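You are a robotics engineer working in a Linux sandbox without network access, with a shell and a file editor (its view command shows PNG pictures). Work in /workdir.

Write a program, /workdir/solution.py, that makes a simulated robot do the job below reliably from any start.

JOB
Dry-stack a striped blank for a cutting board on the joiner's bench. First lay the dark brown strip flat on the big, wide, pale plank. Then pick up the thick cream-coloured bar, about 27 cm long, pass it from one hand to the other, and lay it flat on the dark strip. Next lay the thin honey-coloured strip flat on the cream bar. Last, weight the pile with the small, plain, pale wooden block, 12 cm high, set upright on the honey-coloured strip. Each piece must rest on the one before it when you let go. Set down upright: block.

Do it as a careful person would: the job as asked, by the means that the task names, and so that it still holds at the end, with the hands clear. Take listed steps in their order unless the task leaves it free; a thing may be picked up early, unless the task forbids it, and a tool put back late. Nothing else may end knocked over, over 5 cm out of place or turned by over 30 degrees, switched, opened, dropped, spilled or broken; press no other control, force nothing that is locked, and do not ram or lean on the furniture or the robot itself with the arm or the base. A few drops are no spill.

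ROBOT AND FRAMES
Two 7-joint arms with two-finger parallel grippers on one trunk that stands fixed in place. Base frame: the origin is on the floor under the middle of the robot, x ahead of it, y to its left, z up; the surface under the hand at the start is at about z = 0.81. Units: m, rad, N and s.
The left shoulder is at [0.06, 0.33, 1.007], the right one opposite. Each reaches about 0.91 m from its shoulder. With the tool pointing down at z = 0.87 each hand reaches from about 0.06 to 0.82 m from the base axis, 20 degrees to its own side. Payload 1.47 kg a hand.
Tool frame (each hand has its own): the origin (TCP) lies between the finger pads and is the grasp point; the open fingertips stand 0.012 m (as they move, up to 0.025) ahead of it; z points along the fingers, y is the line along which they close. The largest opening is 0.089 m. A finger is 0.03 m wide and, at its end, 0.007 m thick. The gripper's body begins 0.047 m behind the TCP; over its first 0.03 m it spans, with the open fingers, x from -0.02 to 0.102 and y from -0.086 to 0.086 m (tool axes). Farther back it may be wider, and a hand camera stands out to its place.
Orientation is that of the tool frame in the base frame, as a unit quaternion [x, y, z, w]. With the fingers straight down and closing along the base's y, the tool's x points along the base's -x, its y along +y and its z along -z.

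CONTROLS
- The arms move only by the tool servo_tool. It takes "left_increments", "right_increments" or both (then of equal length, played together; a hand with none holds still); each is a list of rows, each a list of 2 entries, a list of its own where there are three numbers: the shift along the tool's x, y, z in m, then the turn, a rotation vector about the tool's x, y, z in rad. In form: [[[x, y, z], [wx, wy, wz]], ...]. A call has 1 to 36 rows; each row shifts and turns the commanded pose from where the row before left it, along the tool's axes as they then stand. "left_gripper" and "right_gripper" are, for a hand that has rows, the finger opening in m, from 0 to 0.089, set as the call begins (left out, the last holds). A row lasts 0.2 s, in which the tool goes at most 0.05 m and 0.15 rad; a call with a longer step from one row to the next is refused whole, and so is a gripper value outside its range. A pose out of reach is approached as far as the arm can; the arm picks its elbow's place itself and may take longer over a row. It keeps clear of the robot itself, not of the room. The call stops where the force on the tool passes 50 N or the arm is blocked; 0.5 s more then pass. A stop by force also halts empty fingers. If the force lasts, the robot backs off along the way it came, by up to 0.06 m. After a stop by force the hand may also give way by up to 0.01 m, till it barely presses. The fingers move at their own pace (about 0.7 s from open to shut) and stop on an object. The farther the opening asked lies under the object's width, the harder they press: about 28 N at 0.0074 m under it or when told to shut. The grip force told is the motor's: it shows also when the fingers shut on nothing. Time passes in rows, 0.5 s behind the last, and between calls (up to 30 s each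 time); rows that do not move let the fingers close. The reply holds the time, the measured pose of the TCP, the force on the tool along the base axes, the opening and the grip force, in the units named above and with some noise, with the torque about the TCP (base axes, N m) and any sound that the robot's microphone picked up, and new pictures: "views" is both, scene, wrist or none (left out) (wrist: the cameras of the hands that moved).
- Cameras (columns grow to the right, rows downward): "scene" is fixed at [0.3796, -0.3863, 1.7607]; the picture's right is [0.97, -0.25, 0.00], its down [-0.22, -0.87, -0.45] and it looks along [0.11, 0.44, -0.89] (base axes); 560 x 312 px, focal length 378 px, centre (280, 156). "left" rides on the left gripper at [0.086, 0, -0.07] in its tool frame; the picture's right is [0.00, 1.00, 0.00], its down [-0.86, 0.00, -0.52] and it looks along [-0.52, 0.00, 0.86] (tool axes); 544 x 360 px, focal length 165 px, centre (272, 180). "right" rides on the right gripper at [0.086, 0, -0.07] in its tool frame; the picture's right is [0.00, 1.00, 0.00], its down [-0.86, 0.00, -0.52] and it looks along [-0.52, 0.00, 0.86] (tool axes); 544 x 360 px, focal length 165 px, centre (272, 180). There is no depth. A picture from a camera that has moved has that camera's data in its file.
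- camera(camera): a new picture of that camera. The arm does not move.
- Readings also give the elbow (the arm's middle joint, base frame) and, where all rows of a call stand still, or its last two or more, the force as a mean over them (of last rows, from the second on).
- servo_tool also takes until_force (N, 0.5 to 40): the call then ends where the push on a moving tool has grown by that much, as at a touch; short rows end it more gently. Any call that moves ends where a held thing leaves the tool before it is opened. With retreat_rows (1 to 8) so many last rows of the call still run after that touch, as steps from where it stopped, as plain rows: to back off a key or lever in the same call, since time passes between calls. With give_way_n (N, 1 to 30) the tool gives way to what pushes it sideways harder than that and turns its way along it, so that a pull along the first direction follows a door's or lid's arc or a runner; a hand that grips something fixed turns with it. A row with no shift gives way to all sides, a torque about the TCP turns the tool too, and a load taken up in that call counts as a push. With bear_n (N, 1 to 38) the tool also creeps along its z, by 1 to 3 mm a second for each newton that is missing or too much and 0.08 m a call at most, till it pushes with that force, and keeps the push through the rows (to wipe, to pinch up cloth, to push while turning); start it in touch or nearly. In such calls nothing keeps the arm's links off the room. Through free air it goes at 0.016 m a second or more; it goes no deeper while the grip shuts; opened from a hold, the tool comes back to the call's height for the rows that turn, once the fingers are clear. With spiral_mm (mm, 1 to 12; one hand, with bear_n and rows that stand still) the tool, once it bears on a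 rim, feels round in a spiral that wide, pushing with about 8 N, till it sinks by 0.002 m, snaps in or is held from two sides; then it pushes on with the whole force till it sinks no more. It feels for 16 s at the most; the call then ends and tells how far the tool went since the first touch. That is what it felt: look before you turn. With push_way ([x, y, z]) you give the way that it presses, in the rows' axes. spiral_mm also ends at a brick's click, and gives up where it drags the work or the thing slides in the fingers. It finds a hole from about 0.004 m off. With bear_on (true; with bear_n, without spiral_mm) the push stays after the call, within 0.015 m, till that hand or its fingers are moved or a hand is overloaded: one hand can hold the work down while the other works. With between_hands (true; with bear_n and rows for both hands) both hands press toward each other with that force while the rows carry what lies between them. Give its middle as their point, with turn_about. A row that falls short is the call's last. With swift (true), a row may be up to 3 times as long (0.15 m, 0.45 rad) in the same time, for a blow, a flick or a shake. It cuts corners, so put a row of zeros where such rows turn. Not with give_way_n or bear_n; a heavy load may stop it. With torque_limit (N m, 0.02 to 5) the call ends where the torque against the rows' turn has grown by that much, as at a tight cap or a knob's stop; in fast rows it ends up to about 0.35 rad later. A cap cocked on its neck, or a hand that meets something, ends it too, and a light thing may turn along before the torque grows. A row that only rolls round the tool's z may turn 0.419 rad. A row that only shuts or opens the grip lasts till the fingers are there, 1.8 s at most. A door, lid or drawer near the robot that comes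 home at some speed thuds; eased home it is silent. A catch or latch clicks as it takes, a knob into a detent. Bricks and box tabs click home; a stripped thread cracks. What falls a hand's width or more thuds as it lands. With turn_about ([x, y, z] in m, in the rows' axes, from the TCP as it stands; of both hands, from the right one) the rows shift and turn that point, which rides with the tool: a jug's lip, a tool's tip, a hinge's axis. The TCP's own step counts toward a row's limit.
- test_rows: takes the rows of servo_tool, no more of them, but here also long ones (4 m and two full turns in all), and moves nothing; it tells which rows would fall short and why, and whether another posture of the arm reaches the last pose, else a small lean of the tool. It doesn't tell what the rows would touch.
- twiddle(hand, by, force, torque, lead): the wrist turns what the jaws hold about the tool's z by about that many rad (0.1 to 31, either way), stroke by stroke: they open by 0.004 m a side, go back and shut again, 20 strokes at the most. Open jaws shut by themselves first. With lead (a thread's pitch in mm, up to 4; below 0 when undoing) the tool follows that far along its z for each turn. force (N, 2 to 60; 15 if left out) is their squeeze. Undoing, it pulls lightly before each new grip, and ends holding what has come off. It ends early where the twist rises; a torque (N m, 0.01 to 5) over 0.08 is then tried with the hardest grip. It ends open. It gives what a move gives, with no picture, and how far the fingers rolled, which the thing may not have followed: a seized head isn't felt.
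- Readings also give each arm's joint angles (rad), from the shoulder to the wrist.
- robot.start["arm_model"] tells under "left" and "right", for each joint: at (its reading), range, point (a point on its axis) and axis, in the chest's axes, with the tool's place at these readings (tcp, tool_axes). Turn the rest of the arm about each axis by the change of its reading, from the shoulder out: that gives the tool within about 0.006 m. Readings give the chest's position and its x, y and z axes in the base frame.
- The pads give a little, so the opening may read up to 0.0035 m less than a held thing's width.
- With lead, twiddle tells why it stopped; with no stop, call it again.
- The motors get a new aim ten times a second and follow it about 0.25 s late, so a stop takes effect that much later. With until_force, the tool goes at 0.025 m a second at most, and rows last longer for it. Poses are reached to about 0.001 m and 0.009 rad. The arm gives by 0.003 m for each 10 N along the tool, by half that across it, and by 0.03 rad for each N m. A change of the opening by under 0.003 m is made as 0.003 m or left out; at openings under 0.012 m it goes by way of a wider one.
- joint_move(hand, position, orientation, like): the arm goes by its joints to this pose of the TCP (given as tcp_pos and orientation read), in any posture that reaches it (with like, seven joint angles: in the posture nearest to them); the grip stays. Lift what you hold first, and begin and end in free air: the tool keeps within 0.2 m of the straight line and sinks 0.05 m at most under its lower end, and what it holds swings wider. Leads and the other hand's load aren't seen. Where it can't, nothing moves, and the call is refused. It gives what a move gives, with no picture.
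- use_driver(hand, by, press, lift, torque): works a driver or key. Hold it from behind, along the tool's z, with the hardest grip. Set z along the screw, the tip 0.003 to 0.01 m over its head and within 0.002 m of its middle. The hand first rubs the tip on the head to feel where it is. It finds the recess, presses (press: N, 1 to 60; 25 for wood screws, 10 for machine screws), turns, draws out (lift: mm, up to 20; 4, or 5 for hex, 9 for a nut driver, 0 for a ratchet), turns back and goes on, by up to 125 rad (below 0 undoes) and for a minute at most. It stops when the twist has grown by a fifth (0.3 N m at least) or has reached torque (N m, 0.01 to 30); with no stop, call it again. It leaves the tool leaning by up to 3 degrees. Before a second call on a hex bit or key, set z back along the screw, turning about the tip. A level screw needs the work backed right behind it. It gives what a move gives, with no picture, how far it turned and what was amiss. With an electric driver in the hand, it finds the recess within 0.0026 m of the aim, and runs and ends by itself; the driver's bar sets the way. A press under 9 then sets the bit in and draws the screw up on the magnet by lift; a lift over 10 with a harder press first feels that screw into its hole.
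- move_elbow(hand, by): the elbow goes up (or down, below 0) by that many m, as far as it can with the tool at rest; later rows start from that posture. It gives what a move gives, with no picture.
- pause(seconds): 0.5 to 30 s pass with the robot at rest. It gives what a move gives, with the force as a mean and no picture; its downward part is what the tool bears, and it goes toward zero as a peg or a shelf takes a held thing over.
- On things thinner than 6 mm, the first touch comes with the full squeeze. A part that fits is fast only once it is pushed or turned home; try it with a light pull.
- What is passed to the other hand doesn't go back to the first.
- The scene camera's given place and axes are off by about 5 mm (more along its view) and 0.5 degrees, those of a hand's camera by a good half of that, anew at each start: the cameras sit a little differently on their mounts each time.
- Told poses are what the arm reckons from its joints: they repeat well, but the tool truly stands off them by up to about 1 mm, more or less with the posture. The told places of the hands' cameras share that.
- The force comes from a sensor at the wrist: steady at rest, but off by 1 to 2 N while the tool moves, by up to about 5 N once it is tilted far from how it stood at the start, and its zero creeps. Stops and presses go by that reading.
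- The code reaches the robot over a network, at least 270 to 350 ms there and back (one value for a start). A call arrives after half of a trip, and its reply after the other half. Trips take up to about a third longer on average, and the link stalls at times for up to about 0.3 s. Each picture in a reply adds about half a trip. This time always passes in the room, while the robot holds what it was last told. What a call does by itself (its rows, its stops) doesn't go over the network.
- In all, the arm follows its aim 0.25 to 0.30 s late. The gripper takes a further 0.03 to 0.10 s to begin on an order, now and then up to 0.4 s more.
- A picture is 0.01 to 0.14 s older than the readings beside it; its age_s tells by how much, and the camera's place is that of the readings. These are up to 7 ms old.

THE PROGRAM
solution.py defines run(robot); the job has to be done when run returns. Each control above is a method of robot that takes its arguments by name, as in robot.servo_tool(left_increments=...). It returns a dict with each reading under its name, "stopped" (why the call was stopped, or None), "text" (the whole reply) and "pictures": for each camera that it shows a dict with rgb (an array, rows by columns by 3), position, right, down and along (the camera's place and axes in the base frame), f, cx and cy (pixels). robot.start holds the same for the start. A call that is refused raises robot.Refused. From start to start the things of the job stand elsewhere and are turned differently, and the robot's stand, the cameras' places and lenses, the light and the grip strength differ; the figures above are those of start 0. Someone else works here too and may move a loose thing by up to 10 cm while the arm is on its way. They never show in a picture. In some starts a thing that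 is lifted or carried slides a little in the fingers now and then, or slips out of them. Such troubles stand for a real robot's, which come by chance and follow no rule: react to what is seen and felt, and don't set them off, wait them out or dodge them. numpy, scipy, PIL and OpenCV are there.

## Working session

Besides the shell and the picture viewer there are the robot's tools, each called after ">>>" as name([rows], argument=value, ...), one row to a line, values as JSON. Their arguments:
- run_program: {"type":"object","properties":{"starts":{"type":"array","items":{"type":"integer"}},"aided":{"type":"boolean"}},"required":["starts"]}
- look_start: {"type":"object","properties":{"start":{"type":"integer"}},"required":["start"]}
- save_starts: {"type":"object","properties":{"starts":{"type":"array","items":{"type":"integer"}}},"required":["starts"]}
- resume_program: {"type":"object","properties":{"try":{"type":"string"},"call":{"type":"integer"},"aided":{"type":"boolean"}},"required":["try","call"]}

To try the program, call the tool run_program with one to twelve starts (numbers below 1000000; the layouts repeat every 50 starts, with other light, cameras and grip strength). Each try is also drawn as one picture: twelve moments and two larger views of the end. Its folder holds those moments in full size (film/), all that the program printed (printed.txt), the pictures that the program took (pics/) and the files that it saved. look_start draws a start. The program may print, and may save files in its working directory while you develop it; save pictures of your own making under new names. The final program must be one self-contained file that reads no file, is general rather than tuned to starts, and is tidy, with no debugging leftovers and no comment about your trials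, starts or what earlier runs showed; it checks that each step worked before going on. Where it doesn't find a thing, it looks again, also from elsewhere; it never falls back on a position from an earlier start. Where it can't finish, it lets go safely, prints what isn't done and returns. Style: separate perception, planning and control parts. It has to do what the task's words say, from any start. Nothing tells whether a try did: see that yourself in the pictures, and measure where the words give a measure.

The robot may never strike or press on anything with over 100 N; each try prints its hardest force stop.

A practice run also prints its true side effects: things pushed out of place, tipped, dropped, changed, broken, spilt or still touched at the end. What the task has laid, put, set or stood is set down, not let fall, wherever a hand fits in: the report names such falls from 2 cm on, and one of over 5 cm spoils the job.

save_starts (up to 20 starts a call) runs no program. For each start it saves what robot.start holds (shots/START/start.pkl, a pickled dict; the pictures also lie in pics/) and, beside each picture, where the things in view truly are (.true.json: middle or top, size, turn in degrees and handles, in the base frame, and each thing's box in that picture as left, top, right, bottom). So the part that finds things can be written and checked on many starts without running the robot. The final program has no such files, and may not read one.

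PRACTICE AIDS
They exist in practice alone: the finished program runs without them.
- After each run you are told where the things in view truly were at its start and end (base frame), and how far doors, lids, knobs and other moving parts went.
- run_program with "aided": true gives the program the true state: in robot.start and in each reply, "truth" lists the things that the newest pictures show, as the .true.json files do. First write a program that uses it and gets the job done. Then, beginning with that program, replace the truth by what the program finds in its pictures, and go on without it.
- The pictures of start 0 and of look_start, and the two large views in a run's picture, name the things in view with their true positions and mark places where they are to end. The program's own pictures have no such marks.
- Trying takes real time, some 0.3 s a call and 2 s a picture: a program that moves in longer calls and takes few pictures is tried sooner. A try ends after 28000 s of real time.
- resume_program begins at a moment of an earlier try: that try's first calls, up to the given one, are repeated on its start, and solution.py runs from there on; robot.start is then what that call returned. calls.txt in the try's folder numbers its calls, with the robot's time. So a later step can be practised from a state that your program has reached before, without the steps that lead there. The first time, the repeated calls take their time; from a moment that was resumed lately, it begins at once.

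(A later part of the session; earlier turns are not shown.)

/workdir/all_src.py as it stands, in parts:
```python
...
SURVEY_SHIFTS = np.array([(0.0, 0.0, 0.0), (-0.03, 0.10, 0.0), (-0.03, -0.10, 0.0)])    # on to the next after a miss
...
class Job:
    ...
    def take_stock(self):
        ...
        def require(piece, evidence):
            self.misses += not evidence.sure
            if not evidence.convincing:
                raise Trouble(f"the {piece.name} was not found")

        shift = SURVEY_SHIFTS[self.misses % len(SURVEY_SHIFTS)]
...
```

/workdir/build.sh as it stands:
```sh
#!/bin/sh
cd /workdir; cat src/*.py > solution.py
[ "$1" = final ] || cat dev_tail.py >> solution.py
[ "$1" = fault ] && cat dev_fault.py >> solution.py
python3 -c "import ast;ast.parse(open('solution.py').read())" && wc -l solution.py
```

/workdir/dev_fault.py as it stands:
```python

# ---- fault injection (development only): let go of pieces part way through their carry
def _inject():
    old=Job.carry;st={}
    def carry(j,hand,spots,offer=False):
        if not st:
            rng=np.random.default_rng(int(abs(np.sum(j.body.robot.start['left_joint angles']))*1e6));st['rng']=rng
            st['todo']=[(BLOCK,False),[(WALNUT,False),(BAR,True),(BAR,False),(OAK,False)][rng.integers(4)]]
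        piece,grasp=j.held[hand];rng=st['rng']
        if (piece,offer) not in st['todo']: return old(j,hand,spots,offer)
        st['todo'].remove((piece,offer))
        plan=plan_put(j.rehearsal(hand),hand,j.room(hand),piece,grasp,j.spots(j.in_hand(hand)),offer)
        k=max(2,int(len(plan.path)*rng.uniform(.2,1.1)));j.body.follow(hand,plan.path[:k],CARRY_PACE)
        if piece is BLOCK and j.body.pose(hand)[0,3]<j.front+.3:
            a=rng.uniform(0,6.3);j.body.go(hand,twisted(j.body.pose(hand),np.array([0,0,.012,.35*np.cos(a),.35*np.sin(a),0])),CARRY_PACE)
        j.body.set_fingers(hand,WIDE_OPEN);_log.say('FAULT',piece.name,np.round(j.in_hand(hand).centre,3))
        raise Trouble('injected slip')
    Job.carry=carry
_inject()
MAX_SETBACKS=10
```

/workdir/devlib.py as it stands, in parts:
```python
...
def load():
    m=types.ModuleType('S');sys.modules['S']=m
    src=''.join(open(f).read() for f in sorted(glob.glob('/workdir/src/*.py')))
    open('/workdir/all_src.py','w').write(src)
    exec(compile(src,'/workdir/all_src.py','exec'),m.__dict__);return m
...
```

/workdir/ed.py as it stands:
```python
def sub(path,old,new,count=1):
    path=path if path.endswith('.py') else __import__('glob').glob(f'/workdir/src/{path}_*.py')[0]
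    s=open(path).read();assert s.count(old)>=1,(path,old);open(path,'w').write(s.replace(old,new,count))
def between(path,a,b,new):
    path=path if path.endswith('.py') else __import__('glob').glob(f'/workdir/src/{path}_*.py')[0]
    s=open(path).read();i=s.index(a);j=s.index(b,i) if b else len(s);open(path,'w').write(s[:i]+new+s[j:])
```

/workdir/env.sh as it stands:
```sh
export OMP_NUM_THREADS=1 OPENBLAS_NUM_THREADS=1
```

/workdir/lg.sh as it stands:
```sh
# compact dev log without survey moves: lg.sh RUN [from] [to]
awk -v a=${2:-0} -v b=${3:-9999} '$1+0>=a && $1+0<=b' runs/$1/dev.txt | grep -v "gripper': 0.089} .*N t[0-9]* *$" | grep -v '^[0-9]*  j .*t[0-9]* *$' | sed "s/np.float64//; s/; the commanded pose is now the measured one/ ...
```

```bash
cd /workdir && . ./env.sh && python3 - <<'E'
from ed import *
sub('50','''            self.misses += not evidence.sure
            if not evidence.convincing:
''','''            self.misses += not evidence.sure
            wary = not self.boxes and self.misses <= len(SURVEY_SHIFTS)     # a first find has nothing else to back it
            if not (evidence.sure if wary else evidence.convincing):
''')
E
./build.sh fault
```

```text
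1848 solution.py
```

>>> run_program(starts=[17,103,35,122,153,160], aided=true)

```text
start 17: the program ran to its end; ended at 568 s after 245 calls; force stops 0; side effects: none; picture: runs/017_start17/film.png
truly, at the start (base frame, m): walnut strip middle [0.43, -0.139, 0.817], turned 0.0 degrees; maple plank middle [0.387, 0.306, 0.82], turned 84.0 degrees; maple offcut middle [0.43, -0.239, 0.821], turned 0.0 degrees; oak strip middle [0.64, -0.089, 0.817], turned -90.0 degrees; beech block middle [0.59, 0.123, 0.87], turned -131.0 degrees; ear muffs middle [0.65, 0.341, 0.878], turned -75.0 degrees; joiner mallet middle [0.474, -0.355, 0.875], turned -90.0 degrees; long pine plank middle [0.77, 0.25, 1.202], turned -90.0 degrees; bench holdfast middle [0.476, -0.429, 0.879], turned -90.0 degrees; dowel jig middle [0.61, 0.536, 0.875], turned -85.0 degrees; long padauk plank middle [0.73, 0.45, 1.235], turned -90.0 degrees
truly, at the end (base frame, m): walnut strip middle [0.377, 0.185, 0.837], turned -95.0 degrees; maple plank middle [0.387, 0.306, 0.82], turned 84.0 degrees; maple offcut middle [0.378, 0.184, 0.855], turned 84.0 degrees; oak strip middle [0.379, 0.185, 0.873], turned -95.0 degrees; beech block middle [0.378, 0.187, 0.94], turned 85.0 degrees; joiner mallet middle [0.474, -0.355, 0.875], turned -90.0 degrees; belt sander middle [0.477, 0.718, 0.912], turned -90.0 degrees; bench holdfast middle [0.476, -0.429, 0.879], turned -90.0 degrees; dowel jig middle [0.61, 0.536, 0.875], turned -85.0 degrees; aluminium track middle [0.65, 0.83, 1.175], turned -90.0 degrees; long padauk plank middle [0.73, 0.45, 1.235], turned -90.0 degrees; wood shaving middle [0.485, 0.859, 0.848], turned -70.0 degrees; ear muffs middle [0.65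, 0.341, 0.878], turned -75.0 degrees; wood shaving middle [0.416, 0.892, 0.819], turned -2.0 degrees
The dark strip is laid.
Setback: injected slip.
The cream bar is laid.
The honey strip is laid.
Setback: injected slip.
The block is laid.

start 103: the program ran to its end; ended at 865 s after 376 calls; force stops 0; side effects: none; picture: runs/017_start103/film.png
truly, at the start (base frame, m): walnut strip middle [0.43, -0.11, 0.817], turned 0.0 degrees; maple plank middle [0.41, 0.27, 0.82], turned -91.0 degrees; maple offcut middle [0.44, -0.183, 0.821], turned -177.0 degrees; oak strip middle [0.694, -0.031, 0.817], turned 0.0 degrees; beech block middle [0.681, 0.102, 0.87], turned -133.0 degrees; joiner mallet middle [0.475, -0.326, 0.875], turned -90.0 degrees; ear muffs middle [0.65, 0.37, 0.878], turned -75.0 degrees; bench holdfast middle [0.476, -0.4, 0.879], turned -90.0 degrees; long pine plank middle [0.77, 0.25, 1.202], turned -90.0 degrees; long padauk plank middle [0.73, 0.45, 1.235], turned -90.0 degrees
truly, at the end (base frame, m): walnut strip middle [0.408, 0.18, 0.837], turned -91.0 degrees; maple plank middle [0.41, 0.27, 0.82], turned -91.0 degrees; maple offcut middle [0.409, 0.179, 0.855], turned -91.0 degrees; oak strip middle [0.41, 0.179, 0.873], turned 89.0 degrees; beech block middle [0.412, 0.178, 0.94], turned 180.0 degrees; bench holdfast middle [0.476, -0.4, 0.879], turned -90.0 degrees; belt sander middle [0.477, 0.718, 0.912], turned -90.0 degrees; joiner mallet middle [0.475, -0.326, 0.875], turned -90.0 degrees; dowel jig middle [0.61, 0.565, 0.875], turned -85.0 degrees; aluminium track middle [0.65, 0.83, 1.175], turned -90.0 degrees; long padauk plank middle [0.73, 0.45, 1.235], turned -90.0 degrees;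 wood shaving middle [0.485, 0.859, 0.848], turned -70.0 degrees; ear muffs middle [0.664, 0.388, 0.878], turned -57.0 degrees; wood shaving middle [0.416, 0.893, 0.819], turned -2.0 degrees
Setback: the dark strip is no longer under the hand.
The dark strip is laid.
Setback: injected slip.
The cream bar is laid.
The honey strip is laid.
Setback: injected slip.
Setback: the right hand was stopped: stopped in row 6 (right hand): the held thing left the tool; the commanded pose is now the measured one.
The block is laid.

start 35: the program ran to its end; ended at 556 s after 237 calls; force stops 0; side effects: none; picture: runs/017_start35/film.png
truly, at the start (base frame, m): walnut strip middle [0.48, -0.143, 0.817], turned 0.0 degrees; maple plank middle [0.46, 0.237, 0.82], turned -91.0 degrees; maple offcut middle [0.48, -0.243, 0.821], turned 0.0 degrees; oak strip middle [0.69, -0.093, 0.817], turned -90.0 degrees; beech block middle [0.763, 0.12, 0.87], turned 170.0 degrees; ear muffs middle [0.7, 0.337, 0.878], turned -75.0 degrees; joiner mallet middle [0.525, -0.359, 0.875], turned -90.0 degrees; long pine plank middle [0.82, 0.2, 1.202], turned -90.0 degrees; bench holdfast middle [0.526, -0.433, 0.879], turned -90.0 degrees
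truly, at the end (base frame, m): walnut strip middle [0.455, 0.179, 0.837], turned -90.0 degrees; maple plank middle [0.46, 0.237, 0.82], turned -91.0 degrees; maple offcut middle [0.454, 0.178, 0.855], turned 90.0 degrees; oak strip middle [0.454, 0.18, 0.873], turned -89.0 degrees; beech block middle [0.457, 0.178, 0.94], turned -179.0 degrees; belt sander middle [0.527, 0.668, 0.912], turned -90.0 degrees; bench holdfast middle [0.526, -0.433, 0.879], turned -90.0 degrees; joiner mallet middle [0.525, -0.359, 0.875], turned -90.0 degrees; wood shaving middle [0.484, 0.79, 0.839], turned 12.0 degrees; wood shaving middle [0.502, 0.814, 0.848], turned -171.0 degrees; dowel jig middle [0.66, 0.532, 0.875], turned -85.0 degrees; wood shaving middle [0.465, 0.807, 0.819], turned -117.0 degrees; wood shaving middle [0.481, 0.825, 0.828], turned 141.0 degrees; wood shaving middle [0.522, 0.839, 0.85], turned 66.0 degrees; aluminium track middle [0.7, 0.78, 1.175], turned -90.0 degrees; wood shaving middle [0.466, 0.843, 0.819], turned -2.0 degrees
Setback: injected slip.
The dark strip is laid.
The cream bar is laid.
The honey strip is laid.
Setback: injected slip.
The block is laid.

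start 122: the program ran to its end; ended at 611 s after 278 calls; force stops 0; side effects: none; picture: runs/017_start122/film.png
truly, at the start (base frame, m): walnut strip middle [0.463, -0.21, 0.817], turned 0.0 degrees; maple plank middle [0.388, 0.195, 0.82], turned -91.0 degrees; maple offcut middle [0.435, -0.311, 0.821], turned 6.0 degrees; oak strip middle [0.638, 0.03, 0.817], turned -92.0 degrees; beech block middle [0.719, 0.104, 0.87], turned 28.0 degrees; ear muffs middle [0.683, 0.27, 0.878], turned -75.0 degrees; joiner mallet middle [0.507, -0.426, 0.875], turned -90.0 degrees; long pine plank middle [0.77, 0.2, 1.202], turned -90.0 degrees; bench holdfast middle [0.509, -0.5, 0.879], turned -90.0 degrees; pliers middle [0.796, -0.302, 0.878], turned -82.0 degrees; dowel jig middle [0.643, 0.465, 0.875], turned -85.0 degrees; long padauk plank middle [0.73, 0.4, 1.235], turned -90.0 degrees; wooden tool tote middle [0.84, 0.23, 0.895], turned -90.0 degrees
truly, at the end (base frame, m): walnut strip middle [0.385, 0.181, 0.837], turned 89.0 degrees; maple plank middle [0.388, 0.195, 0.82], turned -91.0 degrees; maple offcut middle [0.385, 0.179, 0.855], turned 89.0 degrees; oak strip middle [0.385, 0.177, 0.873], turned -92.0 degrees; beech block middle [0.387, 0.175, 0.94], turned -2.0 degrees; belt sander switch middle [0.42, 0.721, 0.894], turned to -0.0 degrees (shut 0.0, open 50.0); belt sander middle [0.477, 0.668, 0.912], turned -90.0 degrees; belt sander rear roller middle [0.39, 0.711, 0.838], turned to 0.0 degrees (shut 0.0, open 360.0); joiner mallet middle [0.507, -0.426, 0.875], turned -90.0 degrees; bench holdfast middle [0.509, -0.5, 0.879], turned -90.0 degrees; wood shaving middle [0.416, 0.771, 0.82], turned 171.0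 degrees; wood shaving middle [0.435, 0.79, 0.839], turned 12.0 degrees; wood shaving middle [0.452, 0.814, 0.848], turned -171.0 degrees; aluminium track middle [0.65, 0.78, 1.175], turned -90.0 degrees; wood shaving middle [0.485, 0.809, 0.848], turned -70.0 degrees; wood shaving middle [0.506, 0.789, 0.837], turned -40.0 degrees
truly, parts that move: belt sander switch turns from 0 (shut) to 50 (open) degrees: -0 at the start, -0 to -0 on the way, -0 at the end; belt sander rear roller turns from 0 (shut) to 360 (open) degrees: 0 at the start, 0 to 0 on the way, 0 at the end; belt sander front roller turns from 0 (shut) to 360 (open) degrees: 0 at the start, 0 to 0 on the way, 0 at the end
Setback: the right hand fell short of its goal.
The dark strip is laid.
The cream bar is laid.
Setback: injected slip.
The honey strip is laid.
Setback: injected slip.
The block is laid.

start 153: the program ran to its end; ended at 706 s after 314 calls; force stops 0; side effects: none; picture: runs/017_start153/film.png
truly, at the start (base frame, m): walnut strip middle [0.43, -0.11, 0.817], turned 0.0 degrees; maple plank middle [0.41, 0.27, 0.82], turned -91.0 degrees; maple offcut middle [0.44, -0.183, 0.821], turned -177.0 degrees; oak strip middle [0.694, -0.031, 0.817], turned -1.0 degrees; beech block middle [0.681, 0.102, 0.87], turned -133.0 degrees; joiner mallet middle [0.474, -0.326, 0.875], turned -90.0 degrees; bench holdfast middle [0.476, -0.4, 0.879], turned -90.0 degrees; pliers middle [0.763, -0.202, 0.878], turned -82.0 degrees; ear muffs middle [0.65, 0.37, 0.878], turned -75.0 degrees; screw carton middle [0.77, -0.22, 0.84], turned -94.0 degrees
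truly, at the end (base frame, m): walnut strip middle [0.408, 0.18, 0.837], turned -91.0 degrees; maple plank middle [0.41, 0.27, 0.82], turned -91.0 degrees; maple offcut middle [0.408, 0.18, 0.855], turned -91.0 degrees; oak strip middle [0.409, 0.181, 0.873], turned 89.0 degrees; beech block middle [0.409, 0.179, 0.94], turned 180.0 degrees; bench holdfast middle [0.476, -0.4, 0.879], turned -90.0 degrees; belt sander middle [0.477, 0.718, 0.912], turned -90.0 degrees; joiner mallet middle [0.474, -0.326, 0.875], turned -90.0 degrees; dowel jig middle [0.61, 0.565, 0.875], turned -85.0 degrees; aluminium track middle [0.65, 0.83, 1.175], turned -90.0 degrees; wood shaving middle [0.485, 0.859, 0.848], turned -70.0 degrees; ear muffs middle [0.65, 0.37, 0.878], turned -75.0 degrees; wood shaving middle [0.416, 0.892, 0.819], turned -2.0 degrees; wood shaving middle [0.432, 0.912, 0.833], turned 153.0 degrees
Setback: the right hand was stopped: stopped in row 7 (right hand): the held thing left the tool; the commanded pose is now the measured one.
Setback: injected slip.
The dark strip is laid.
The cream bar is laid.
The honey strip is laid.
Setback: injected slip.
Setback: the left hand was stopped: stopped in row 7 (left hand): the held thing left the tool; the commanded pose is now the measured one.
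The block is laid.

start 160: the program ran to its end; ended at 775 s after 356 calls; force stops 0; side effects: none; picture: runs/017_start160/film.png
truly, at the start (base frame, m): walnut strip middle [0.391, -0.16, 0.817], turned 0.0 degrees; maple plank middle [0.371, 0.22, 0.82], turned -91.0 degrees; maple offcut middle [0.391, -0.26, 0.821], turned 0.0 degrees; oak strip middle [0.644, -0.053, 0.817], turned -19.0 degrees; beech block middle [0.737, 0.105, 0.87], turned -179.0 degrees; joiner mallet middle [0.435, -0.376, 0.875], turned -90.0 degrees; bench holdfast middle [0.437, -0.45, 0.879], turned -90.0 degrees; pliers middle [0.724, -0.252, 0.878], turned -82.0 degrees; ear muffs middle [0.611, 0.32, 0.878], turned -75.0 degrees; screw carton middle [0.731, -0.27, 0.84], turned -94.0 degrees; long pine plank middle [0.77, 0.25, 1.202], turned -90.0 degrees
truly, at the end (base frame, m): walnut strip middle [0.37, 0.181, 0.837], turned 89.0 degrees; maple plank middle [0.371, 0.22, 0.82], turned -91.0 degrees; maple offcut middle [0.37, 0.182, 0.855], turned -91.0 degrees; oak strip middle [0.369, 0.182, 0.873], turned 89.0 degrees; beech block middle [0.368, 0.181, 0.94], turned 179.0 degrees; joiner mallet middle [0.435, -0.376, 0.875], turned -90.0 degrees; bench holdfast middle [0.437, -0.45, 0.879], turned -90.0 degrees; belt sander middle [0.477, 0.718, 0.912], turned -90.0 degrees; dowel jig middle [0.571, 0.515, 0.875], turned -85.0 degrees; aluminium track middle [0.65, 0.83, 1.175], turned -90.0 degrees; long padauk plank middle [0.73, 0.45, 1.235], turned -90.0 degrees; wood shaving middle [0.485, 0.859, 0.848], turned -70.0 degrees; ear muffs middle [0.611, 0.32, 0.878], turned -75.0 degrees; pliers middle [0.724, -0.252, 0.878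], turned -82.0 degrees; wood shaving middle [0.416, 0.892, 0.819], turned -2.0 degrees; wood shaving middle [0.432, 0.912, 0.833], turned 153.0 degrees
The dark strip is laid.
Setback: injected slip.
Setback: the left hand was stopped: stopped in row 7 (left hand): the held thing left the tool; the commanded pose is now the measured one.
The cream bar is laid.
The honey strip is laid.
Setback: injected slip.
Setback: the left hand was stopped: stopped in row 5 (left hand): the held thing left the tool; the commanded pose is now the measured one.
The block is laid.
```

```bash
cd /workdir && . ./env.sh && for r in 103 153 160; do echo == $r; sh lg.sh 017_start$r | grep -B7 -A3 "left the tool" | cut -c1-150; done; echo; sh lg.sh 017_start122 | grep -B9 "fell short" | cut -c1-150; python3 - <<'E'
import pickle,numpy as np
L=pickle.load(open('runs/017_start103/log.pkl','rb'));last=None
for i,(n,k,r) in enumerate(L):
    for t in r.get('truth') or []:
        if t['name']=='ear muffs' and (t['centre'],t['yaw'])!=last: last=(t['centre'],t['yaw']);print(i,last)
L=pickle.load(open('runs/017_start122/log.pkl','rb'))
for i,(n,k,r) in enumerate(L):
    if 'out of reach' in r.get('text',''): print(i,[l for l in r['text'].split('\n') if 'reach' in l or 'joint ang' in l or 'elbow' in l])
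E
```

```text
== 103
305 nudge block moved 0.2 err(1.6 -0.3 0.0 | 82.1) tilt 90.0/90 e0.56 t0.87 s1.00 =0.56 [0.0s]
306 . r 3 [ 0.457 -0.207 0.882] F [-0.8 0.5 0.3] op 0.0887 0N t714 
307 . r 15 {'until_force': 5.0} [ 0.461 -0.197 0.834] F [-0.7 0.4 0.5] op 0.0887 0N t718 
308 . r 1 {g: 0.05500000000000001} [ 0.461 -0.197 0.834] F [-1.6 0.3 1. ] op 0.0700 28N t719 
309 . r 7 [ 0.461 -0.197 0.86 ] F [-0.8 0.1 -2. ] op 0.0700 28N t722 
310 check_grip right err(0.5 -1.6 -0.1 | -25.7) tilt 89.9/90 e0.61 t0.62 s0.43 =0.52 [0.1s]
310 plan_put 0.7 [0.2s]
311 . r 36 [ 0.458 -0.198 0.977] F [-1. 0.3 0.2] op 0.0547 0N t724 stopped in row 6 (right hand): the held thing left the tool 
311 ## Setback: the right hand was stopped: stopped in row 6 (right hand): the held thing left the tool.
343 relocate plank 12v moved 0.1 err(-0.1 -0.5 0.0 | 0.3) e0.65 t0.84 s1.00 =0.65 [0.7s]
343 relocate block 12v moved 23.0 err(1.7 0.1 0.0 | -55.9) tilt 90.0/90 e0.50 t0.95 s1.00 =0.50 [1.3s]
343 relocate honey strip 12v moved 0.1 err(-0.1 0.6 0.0 | 0.2) e0.59 t0.74 s1.00 =0.59 [0.5s]
== 153
30 relocate dark strip 1v moved 0.6 err(-0.5 -0.1 0.0 | -0.3) e0.53 t0.72 s0.86 =0.53 [0.1s]
31 . r 1 {g: 0.058} [ 0.384 -0.11 0.955] F [0.3 0.1 0.1] op 0.0581 0N t89 
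32 . r 8 [ 0.398 -0.11 0.892] F [0.1 0.1 0.3] op 0.0581 0N t91 
33 nudge dark strip moved 0.3 err(-0.7 -0.3 0.0 | -0.2) e0.57 t0.61 s0.82 =0.52 [0.0s]
34 . r 3 [ 0.399 -0.11 0.886] F [0. 0. 0.2] op 0.0581 0N t94 
35 . r 15 {'until_force': 5.0} [ 0.41 -0.11 0.838] F [0.2 0.2 0.4] op 0.0581 0N t97 
36 . r 1 {g: 0.035} [ 0.41 -0.11 0.838] F [-0.1 0. 0.5] op 0.0500 23N t99 
37 . r 7 [ 0.409 -0.11 0.864] F [-0.1 -0.2 -0.1] op 0.0348 0N t101 stopped in row 7 (right hand): the held thing left the tool 
37 ## Setback: the right hand was stopped: stopped in row 7 (right hand): the held thing left the tool.
69 relocate plank 12v moved 0.1 err(0.8 -0.3 0.0 | -0.0) e0.64 t0.94 s1.00 =0.64 [1.0s]
69 relocate block 12v moved 0.1 err(0.5 -0.4 0.0 | 0.5) e0.46 t0.94 s1.00 =0.46 [0.6s]
69 relocate honey strip 12v moved 0.1 err(0.6 -0.7 0.0 | 0.4) e0.48 t0.92 s1.00 =0.48 [0.7s]
--
252 nudge block moved 0.2 err(0.4 0.1 0.0 | 0.2) e0.63 t0.73 s1.00 =0.63 [0.0s]
253 . l 3 [0.592 0.152 0.952] F [-0.3 -0.9 0.3] op 0.0740 0N t556 
254 . l 15 {'until_force': 5.0} [0.602 0.131 0.91 ] F [ 0. -1. 0.3] op 0.0740 0N t560 
255 . l 1 {g: 0.025} [0.602 0.13 0.91 ] F [-0.5 0. 0.2] op 0.0400 22N t562 
256 . l 7 [0.602 0.13 0.936] F [-0.1 -0.9 -2.4] op 0.0400 23N t564 
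257 check_grip left err(0.5 -2.0 -2.1 | -0.1) tilt 1.7/0 e0.63 t0.39 s0.37 =0.37 [0.1s]
257 plan_put 0.3 [0.2s]
258 . l 8 [0.508 0.178 0.999] F [ 0.2 -1.3 -0.1] op 0.0248 0N t567 stopped in row 7 (left hand): the held thing left the tool 
258 ## Setback: the left hand was stopped: stopped in row 7 (left hand): the held thing left the tool.
290 relocate plank 12v moved 0.1 err(0.7 -0.4 0.0 | -0.0) e0.64 t0.88 s0.96 =0.64 [0.6s]
290 relocate block 12v moved 1.3 err(-53.8 12.0 20.0 | -23.7) e0.11 t0.62 s1.00 =0.11 [1.2s]
290 find_fallen block err(0.7 -0.4 0.0 | 0.6) e0.41 t0.86 s1.00 =0.41 [31.2s]
== 160
114 . l 14 [0.452 0.179 0.974] F [0.2 0.2 0. ] op 0.0884 0N t271 
115 relocate cream bar 1v moved 0.9 err(1.5 -0.2 0.0 | -0.0) e0.44 t0.93 s1.00 =0.44 [0.1s]
117 . l 8 [0.452 0.181 0.909] F [0.2 0. 0.2] op 0.0884 0N t275 
118 nudge cream bar moved 0.4 err(1.2 -0.1 0.0 | 0.1) e0.42 t0.85 s0.82 =0.42 [0.0s]
119 . l 3 [0.451 0.18 0.903] F [ 0.1 -0.1 0.3] op 0.0884 0N t277 
120 . l 15 {'until_force': 5.0} [0.451 0.18 0.853] F [0.2 0. 0.2] op 0.0884 0N t281 
121 . l 1 {g: 0.045} [0.45 0.18 0.853] F [-0.5 0.5 1. ] op 0.0600 28N t283 
122 . l 7 [0.451 0.179 0.879] F [ 0.2 0.1 -0.1] op 0.0452 0N t285 stopped in row 7 (left hand): the held thing left the tool 
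122 ## Setback: the left hand was stopped: stopped in row 7 (left hand): the held thing left the tool.
154 relocate plank 12v moved 0.2 err(0.0 -0.5 0.0 | 0.1) e0.58 t0.95 s0.77 =0.58 [0.9s]
154 relocate block 12v moved 0.2 err(2.0 0.1 0.0 | 0.8) e0.53 t0.95 s1.00 =0.53 [0.5s]
154 relocate honey strip 12v moved 0.2 err(0.1 -0.3 0.0 | -0.4) e0.53 t0.94 s1.00 =0.53 [0.6s]
--
288 nudge block moved 0.5 err(0.3 1.2 0.0 | -0.1) e0.52 t0.53 s1.00 =0.43 [0.0s]
289 . l 3 [0.577 0.124 0.95 ] F [ 0.1 0.2 -0.1] op 0.0884 0N t643 
290 . l 15 {'until_force': 5.0} [0.588 0.124 0.901] F [ 0.2 0.2 -0.3] op 0.0884 0N t647 
291 . l 1 {g: 0.05500000000000001} [0.588 0.124 0.902] F [ 0.6 -0.2 0.6] op 0.0700 27N t648 
292 . l 7 [0.588 0.124 0.927] F [ 0.2 0.2 -2.9] op 0.0700 28N t651 
293 check_grip left err(-0.6 0.3 -11.5 | -0.3) tilt 0.2/0 e0.31 t0.65 s0.33 =0.25 [0.1s]
293 plan_put 0.6 [0.2s]
294 . l 10 [0.544 0.141 0.974] F [ 0.2 0.3 -0.8] op 0.0544 0N t653 stopped in row 5 (left hand): the held thing left the tool 
294 ## Setback: the left hand was stopped: stopped in row 5 (left hand): the held thing left the tool.
326 relocate plank 12v moved 0.2 err(0.3 -0.6 0.0 | 0.1) e0.60 t0.91 s0.91 =0.60 [0.7s]
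326 relocate block 12v moved 33.1 err(1.1 0.7 0.0 | -0.1) e0.49 t0.89 s1.00 =0.49 [1.3s]
326 relocate honey strip 12v moved 0.2 err(0.3 0.3 0.0 | -0.3) e0.61 t0.66 s1.00 =0.59 [0.5s]

32 . r 8 [ 0.462 -0.21 0.89 ] F [-0.3 0.1 -0.2] op 0.0840 0N t90 
33 nudge dark strip moved 0.4 err(-0.2 -0.8 0.0 | 0.4) e0.46 t0.51 s0.84 =0.38 [0.0s]
34 . r 3 [ 0.464 -0.211 0.885] F [-0.1 0.2 0.1] op 0.0840 0N t92 
35 TRUTH dark strip [0.463, -0.21, 0.817] 0.0 -> [0.521, -0.184, 0.817] -1.0 0
35 . r 15 {'until_force': 5.0} [ 0.462 -0.21 0.837] F [-1.5 0.5 4.1] op 0.0848 2N t95 
36 TRUTH dark strip [0.521, -0.184, 0.817] -1.0 -> [0.525, -0.202, 0.817] 0.0 0
36 . r 1 {g: 0.035} [ 0.466 -0.209 0.846] F [-2.4 -0.5 20.2] op 0.0384 10N t97 
37 . r 1 {g: 0.084} [ 0.466 -0.209 0.848] F [-0.4 -0.3 0.1] op 0.0840 0N t100 
38 . r 11 [ 0.462 -0.211 0.94 ] F [-0.2 0.2 -0.1] op 0.0840 0N t103 
38 ## Setback: the right hand fell short of its goal.
0 ([0.65, 0.37, 0.878], -75.0)
222 ([0.664, 0.388, 0.878], -57.0)
```

```bash
cd /workdir && . ./env.sh && sh lg.sh 017_start103 190 260 | cut -c1-170; python3 - <<'E'
import pickle,numpy as np
L=pickle.load(open('runs/017_start103/log.pkl','rb'));last=None
for i,(n,k,r) in enumerate(L):
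    for t in r.get('truth') or []:
        if t['name']=='ear muffs' and 190<i<230: print(i,t['centre'],t['yaw'],t['size'])
E
```

```text
190 check_grip right err(0.0 -0.1 0.6 | 0.4) tilt 0.1/0 e0.52 t0.69 s0.76 =0.51 [0.0s]
190 nudge cream bar moved 0.3 err(0.9 0.2 0.0 | -0.3) e0.32 t0.88 s0.47 =0.32 [0.0s]
198 relocate plank 4v moved 0.9 err(0.3 0.2 0.0 | 0.2) e0.68 t0.92 s0.83 =0.68 [0.3s]
198 relocate cream bar 4v moved 0.7 err(1.3 0.0 0.0 | -0.0) e0.45 t0.94 s1.00 =0.45 [0.2s]
199 . r 9 [0.411 0.159 0.913] F [-0.1 0.2 -1.5] op 0.0500 28N t458 
200 check_grip right err(0.7 0.5 -0.2 | 0.5) tilt 0.2/0 e0.57 t0.70 s0.76 =0.57 [0.0s]
201 . r 3 [0.41 0.159 0.914] F [-0.5 0.3 -1.2] op 0.0500 28N t460 
202 . r 28 {'until_force': 5.0} [0.41 0.159 0.896] F [-0.1 0.7 0.6] op 0.0500 28N t465 stopped in row 20 (right hand): TOUCH; the commanded pose now lies on the row's lin
203 . r 1 {g: 0.084} [0.41 0.159 0.896] F [-0.5 0.5 0.3] op 0.0843 0N t466 
204 . r 13 [0.41 0.11 1.005] F [-0.4 0.2 0. ] op 0.0843 0N t470 
209 relocate plank 3v moved 0.9 err(1.2 0.2 0.0 | 0.2) e0.61 t0.90 s0.82 =0.61 [0.2s]
209 relocate honey strip 3v moved 1.1 err(1.2 1.3 0.0 | 0.0) e0.60 t0.85 s1.00 =0.60 [0.1s]
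209 ## The honey strip is laid.
209 plan_pick block left 1.5 w40+34 off+11 lean42 camT [1.4s]
209 plan_pick block right 1.5 None [0.3s]
210 . l 16 [0.613 0.163 0.998] F [0.6 0.1 0. ] op 0.0884 0N t487 
211 relocate block 1v moved 0.5 err(-0.1 0.6 0.0 | 0.6) e0.51 t0.93 s1.00 =0.51 [0.0s]
212 . l 1 {g: 0.07400000000000001} [0.613 0.164 0.998] F [ 0.6 -0.1 0.2] op 0.0734 0N t489 
213 . l 8 [0.646 0.134 0.949] F [ 0.5 -0.1 0.1] op 0.0734 0N t491 
214 nudge block moved 0.6 err(-0.4 0.1 0.0 | 0.4) e0.62 t0.86 s1.00 =0.62 [0.0s]
215 . l 3 [0.648 0.132 0.946] F [ 0.7 -0.2 0.5] op 0.0734 0N t493 
216 . l 15 {'until_force': 5.0} [0.673 0.109 0.908] F [ 0.7 -0.2 0.2] op 0.0734 0N t497 
217 . l 1 {g: 0.025} [0.673 0.109 0.908] F [ 0.4 -0.1 0.2] op 0.0401 28N t499 
218 . l 7 [0.673 0.11 0.935] F [ 0.7 -0.1 -2.2] op 0.0401 28N t501 
219 check_grip left err(0.3 -0.7 -1.5 | 0.1) tilt 1.5/0 e0.69 t0.63 s0.47 =0.61 [0.1s]
219 plan_put 0.4 [0.2s]
220 . l 8 [0.547 0.164 0.987] F [ 0.7 0.1 -2. ] op 0.0401 28N t504 
221 . l 6 [0.548 0.163 0.998] F [ 0.7 0. -2.1] op 0.0401 28N t507 
222 FAULT block [0.558 0.165 0.958]
222 ## Setback: injected slip.
254 relocate plank 12v moved 1.6 err(-0.2 -0.5 0.0 | 0.3) e0.65 t0.81 s1.00 =0.65 [0.7s]
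254 relocate block 12v moved 1.3 err(-108.4 -63.4 40.0 | 8.3) tilt 0.0/90 e0.07 t0.74 s1.00 =0.07 [1.2s]
254 find_fallen block err(-0.4 1.3 0.0 | 40.4) tilt 90.0/90 e0.48 t0.94 s1.00 =0.48 [30.9s]
254 relocate honey strip 12v moved 1.5 err(-0.2 0.6 0.0 | 0.2) e0.58 t0.75 s1.00 =0.58 [0.6s]
254 plan_pick block left 10.0 None [0.3s]
254 plan_pick block right 10.0 None [0.2s]
254 plan_pick block left 1.8 w70+19 off+0 lean24 camT [1.5s]
254 plan_pick block right 1.8 None [0.8s]
255 . l 24 [0.619 0.178 0.945] F [ 0.7 -0.1 0.2] op 0.0887 0N t604 
256 relocate block 1v moved 1.1 err(-0.4 0.8 0.0 | 39.5) tilt 90.0/90 e0.62 t0.91 s1.00 =0.62 [0.1s]
258 . l 8 [0.637 0.197 0.886] F [ 0.3 -0.1 -0.3] op 0.0887 0N t608 
259 nudge block moved 0.2 err(-0.2 0.8 0.0 | 39.7) tilt 90.0/90 e0.59 t0.72 s1.00 =0.59 [0.0s]
260 . l 3 [0.638 0.198 0.882] F [ 0.5 -0.2 0.2] op 0.0887 0N t610 
191 [0.65, 0.37, 0.878] -75.0 [0.161, 0.085, 0.136]
192 [0.65, 0.37, 0.878] -75.0 [0.161, 0.085, 0.136]
193 [0.65, 0.37, 0.878] -75.0 [0.161, 0.085, 0.136]
194 [0.65, 0.37, 0.878] -75.0 [0.161, 0.085, 0.136]
195 [0.65, 0.37, 0.878] -75.0 [0.161, 0.085, 0.136]
196 [0.65, 0.37, 0.878] -75.0 [0.161, 0.085, 0.136]
197 [0.65, 0.37, 0.878] -75.0 [0.161, 0.085, 0.136]
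198 [0.65, 0.37, 0.878] -75.0 [0.161, 0.085, 0.136]
199 [0.65, 0.37, 0.878] -75.0 [0.161, 0.085, 0.136]
200 [0.65, 0.37, 0.878] -75.0 [0.161, 0.085, 0.136]
201 [0.65, 0.37, 0.878] -75.0 [0.161, 0.085, 0.136]
202 [0.65, 0.37, 0.878] -75.0 [0.161, 0.085, 0.136]
203 [0.65, 0.37, 0.878] -75.0 [0.161, 0.085, 0.136]
204 [0.65, 0.37, 0.878] -75.0 [0.161, 0.085, 0.136]
205 [0.65, 0.37, 0.878] -75.0 [0.161, 0.085, 0.136]
206 [0.65, 0.37, 0.878] -75.0 [0.161, 0.085, 0.136]
207 [0.65, 0.37, 0.878] -75.0 [0.161, 0.085, 0.136]
208 [0.65, 0.37, 0.878] -75.0 [0.161, 0.085, 0.136]
209 [0.65, 0.37, 0.878] -75.0 [0.161, 0.085, 0.136]
210 [0.65, 0.37, 0.878] -75.0 [0.161, 0.085, 0.136]
211 [0.65, 0.37, 0.878] -75.0 [0.161, 0.085, 0.136]
212 [0.65, 0.37, 0.878] -75.0 [0.161, 0.085, 0.136]
213 [0.65, 0.37, 0.878] -75.0 [0.161, 0.085, 0.136]
214 [0.65, 0.37, 0.878] -75.0 [0.161, 0.085, 0.136]
215 [0.65, 0.37, 0.878] -75.0 [0.161, 0.085, 0.136]
216 [0.65, 0.37, 0.878] -75.0 [0.161, 0.085, 0.136]
217 [0.65, 0.37, 0.878] -75.0 [0.161, 0.085, 0.136]
218 [0.65, 0.37, 0.878] -75.0 [0.161, 0.085, 0.136]
219 [0.65, 0.37, 0.878] -75.0 [0.161, 0.085, 0.136]
220 [0.65, 0.37, 0.878] -75.0 [0.161, 0.085, 0.136]
221 [0.65, 0.37, 0.878] -75.0 [0.161, 0.085, 0.136]
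222 [0.664, 0.388, 0.878] -57.0 [0.161, 0.085, 0.136]
223 [0.664, 0.388, 0.878] -57.0 [0.161, 0.085, 0.136]
224 [0.664, 0.388, 0.878] -57.0 [0.161, 0.085, 0.136]
225 [0.664, 0.388, 0.878] -57.0 [0.161, 0.085, 0.136]
226 [0.664, 0.388, 0.878] -57.0 [0.161, 0.085, 0.136]
227 [0.664, 0.388, 0.878] -57.0 [0.161, 0.085, 0.136]
228 [0.664, 0.388, 0.878] -57.0 [0.161, 0.085, 0.136]
229 [0.664, 0.388, 0.878] -57.0 [0.161, 0.085, 0.136]
```

```bash
cd /workdir && . ./env.sh && ./build.sh
```

```text
1828 solution.py
```

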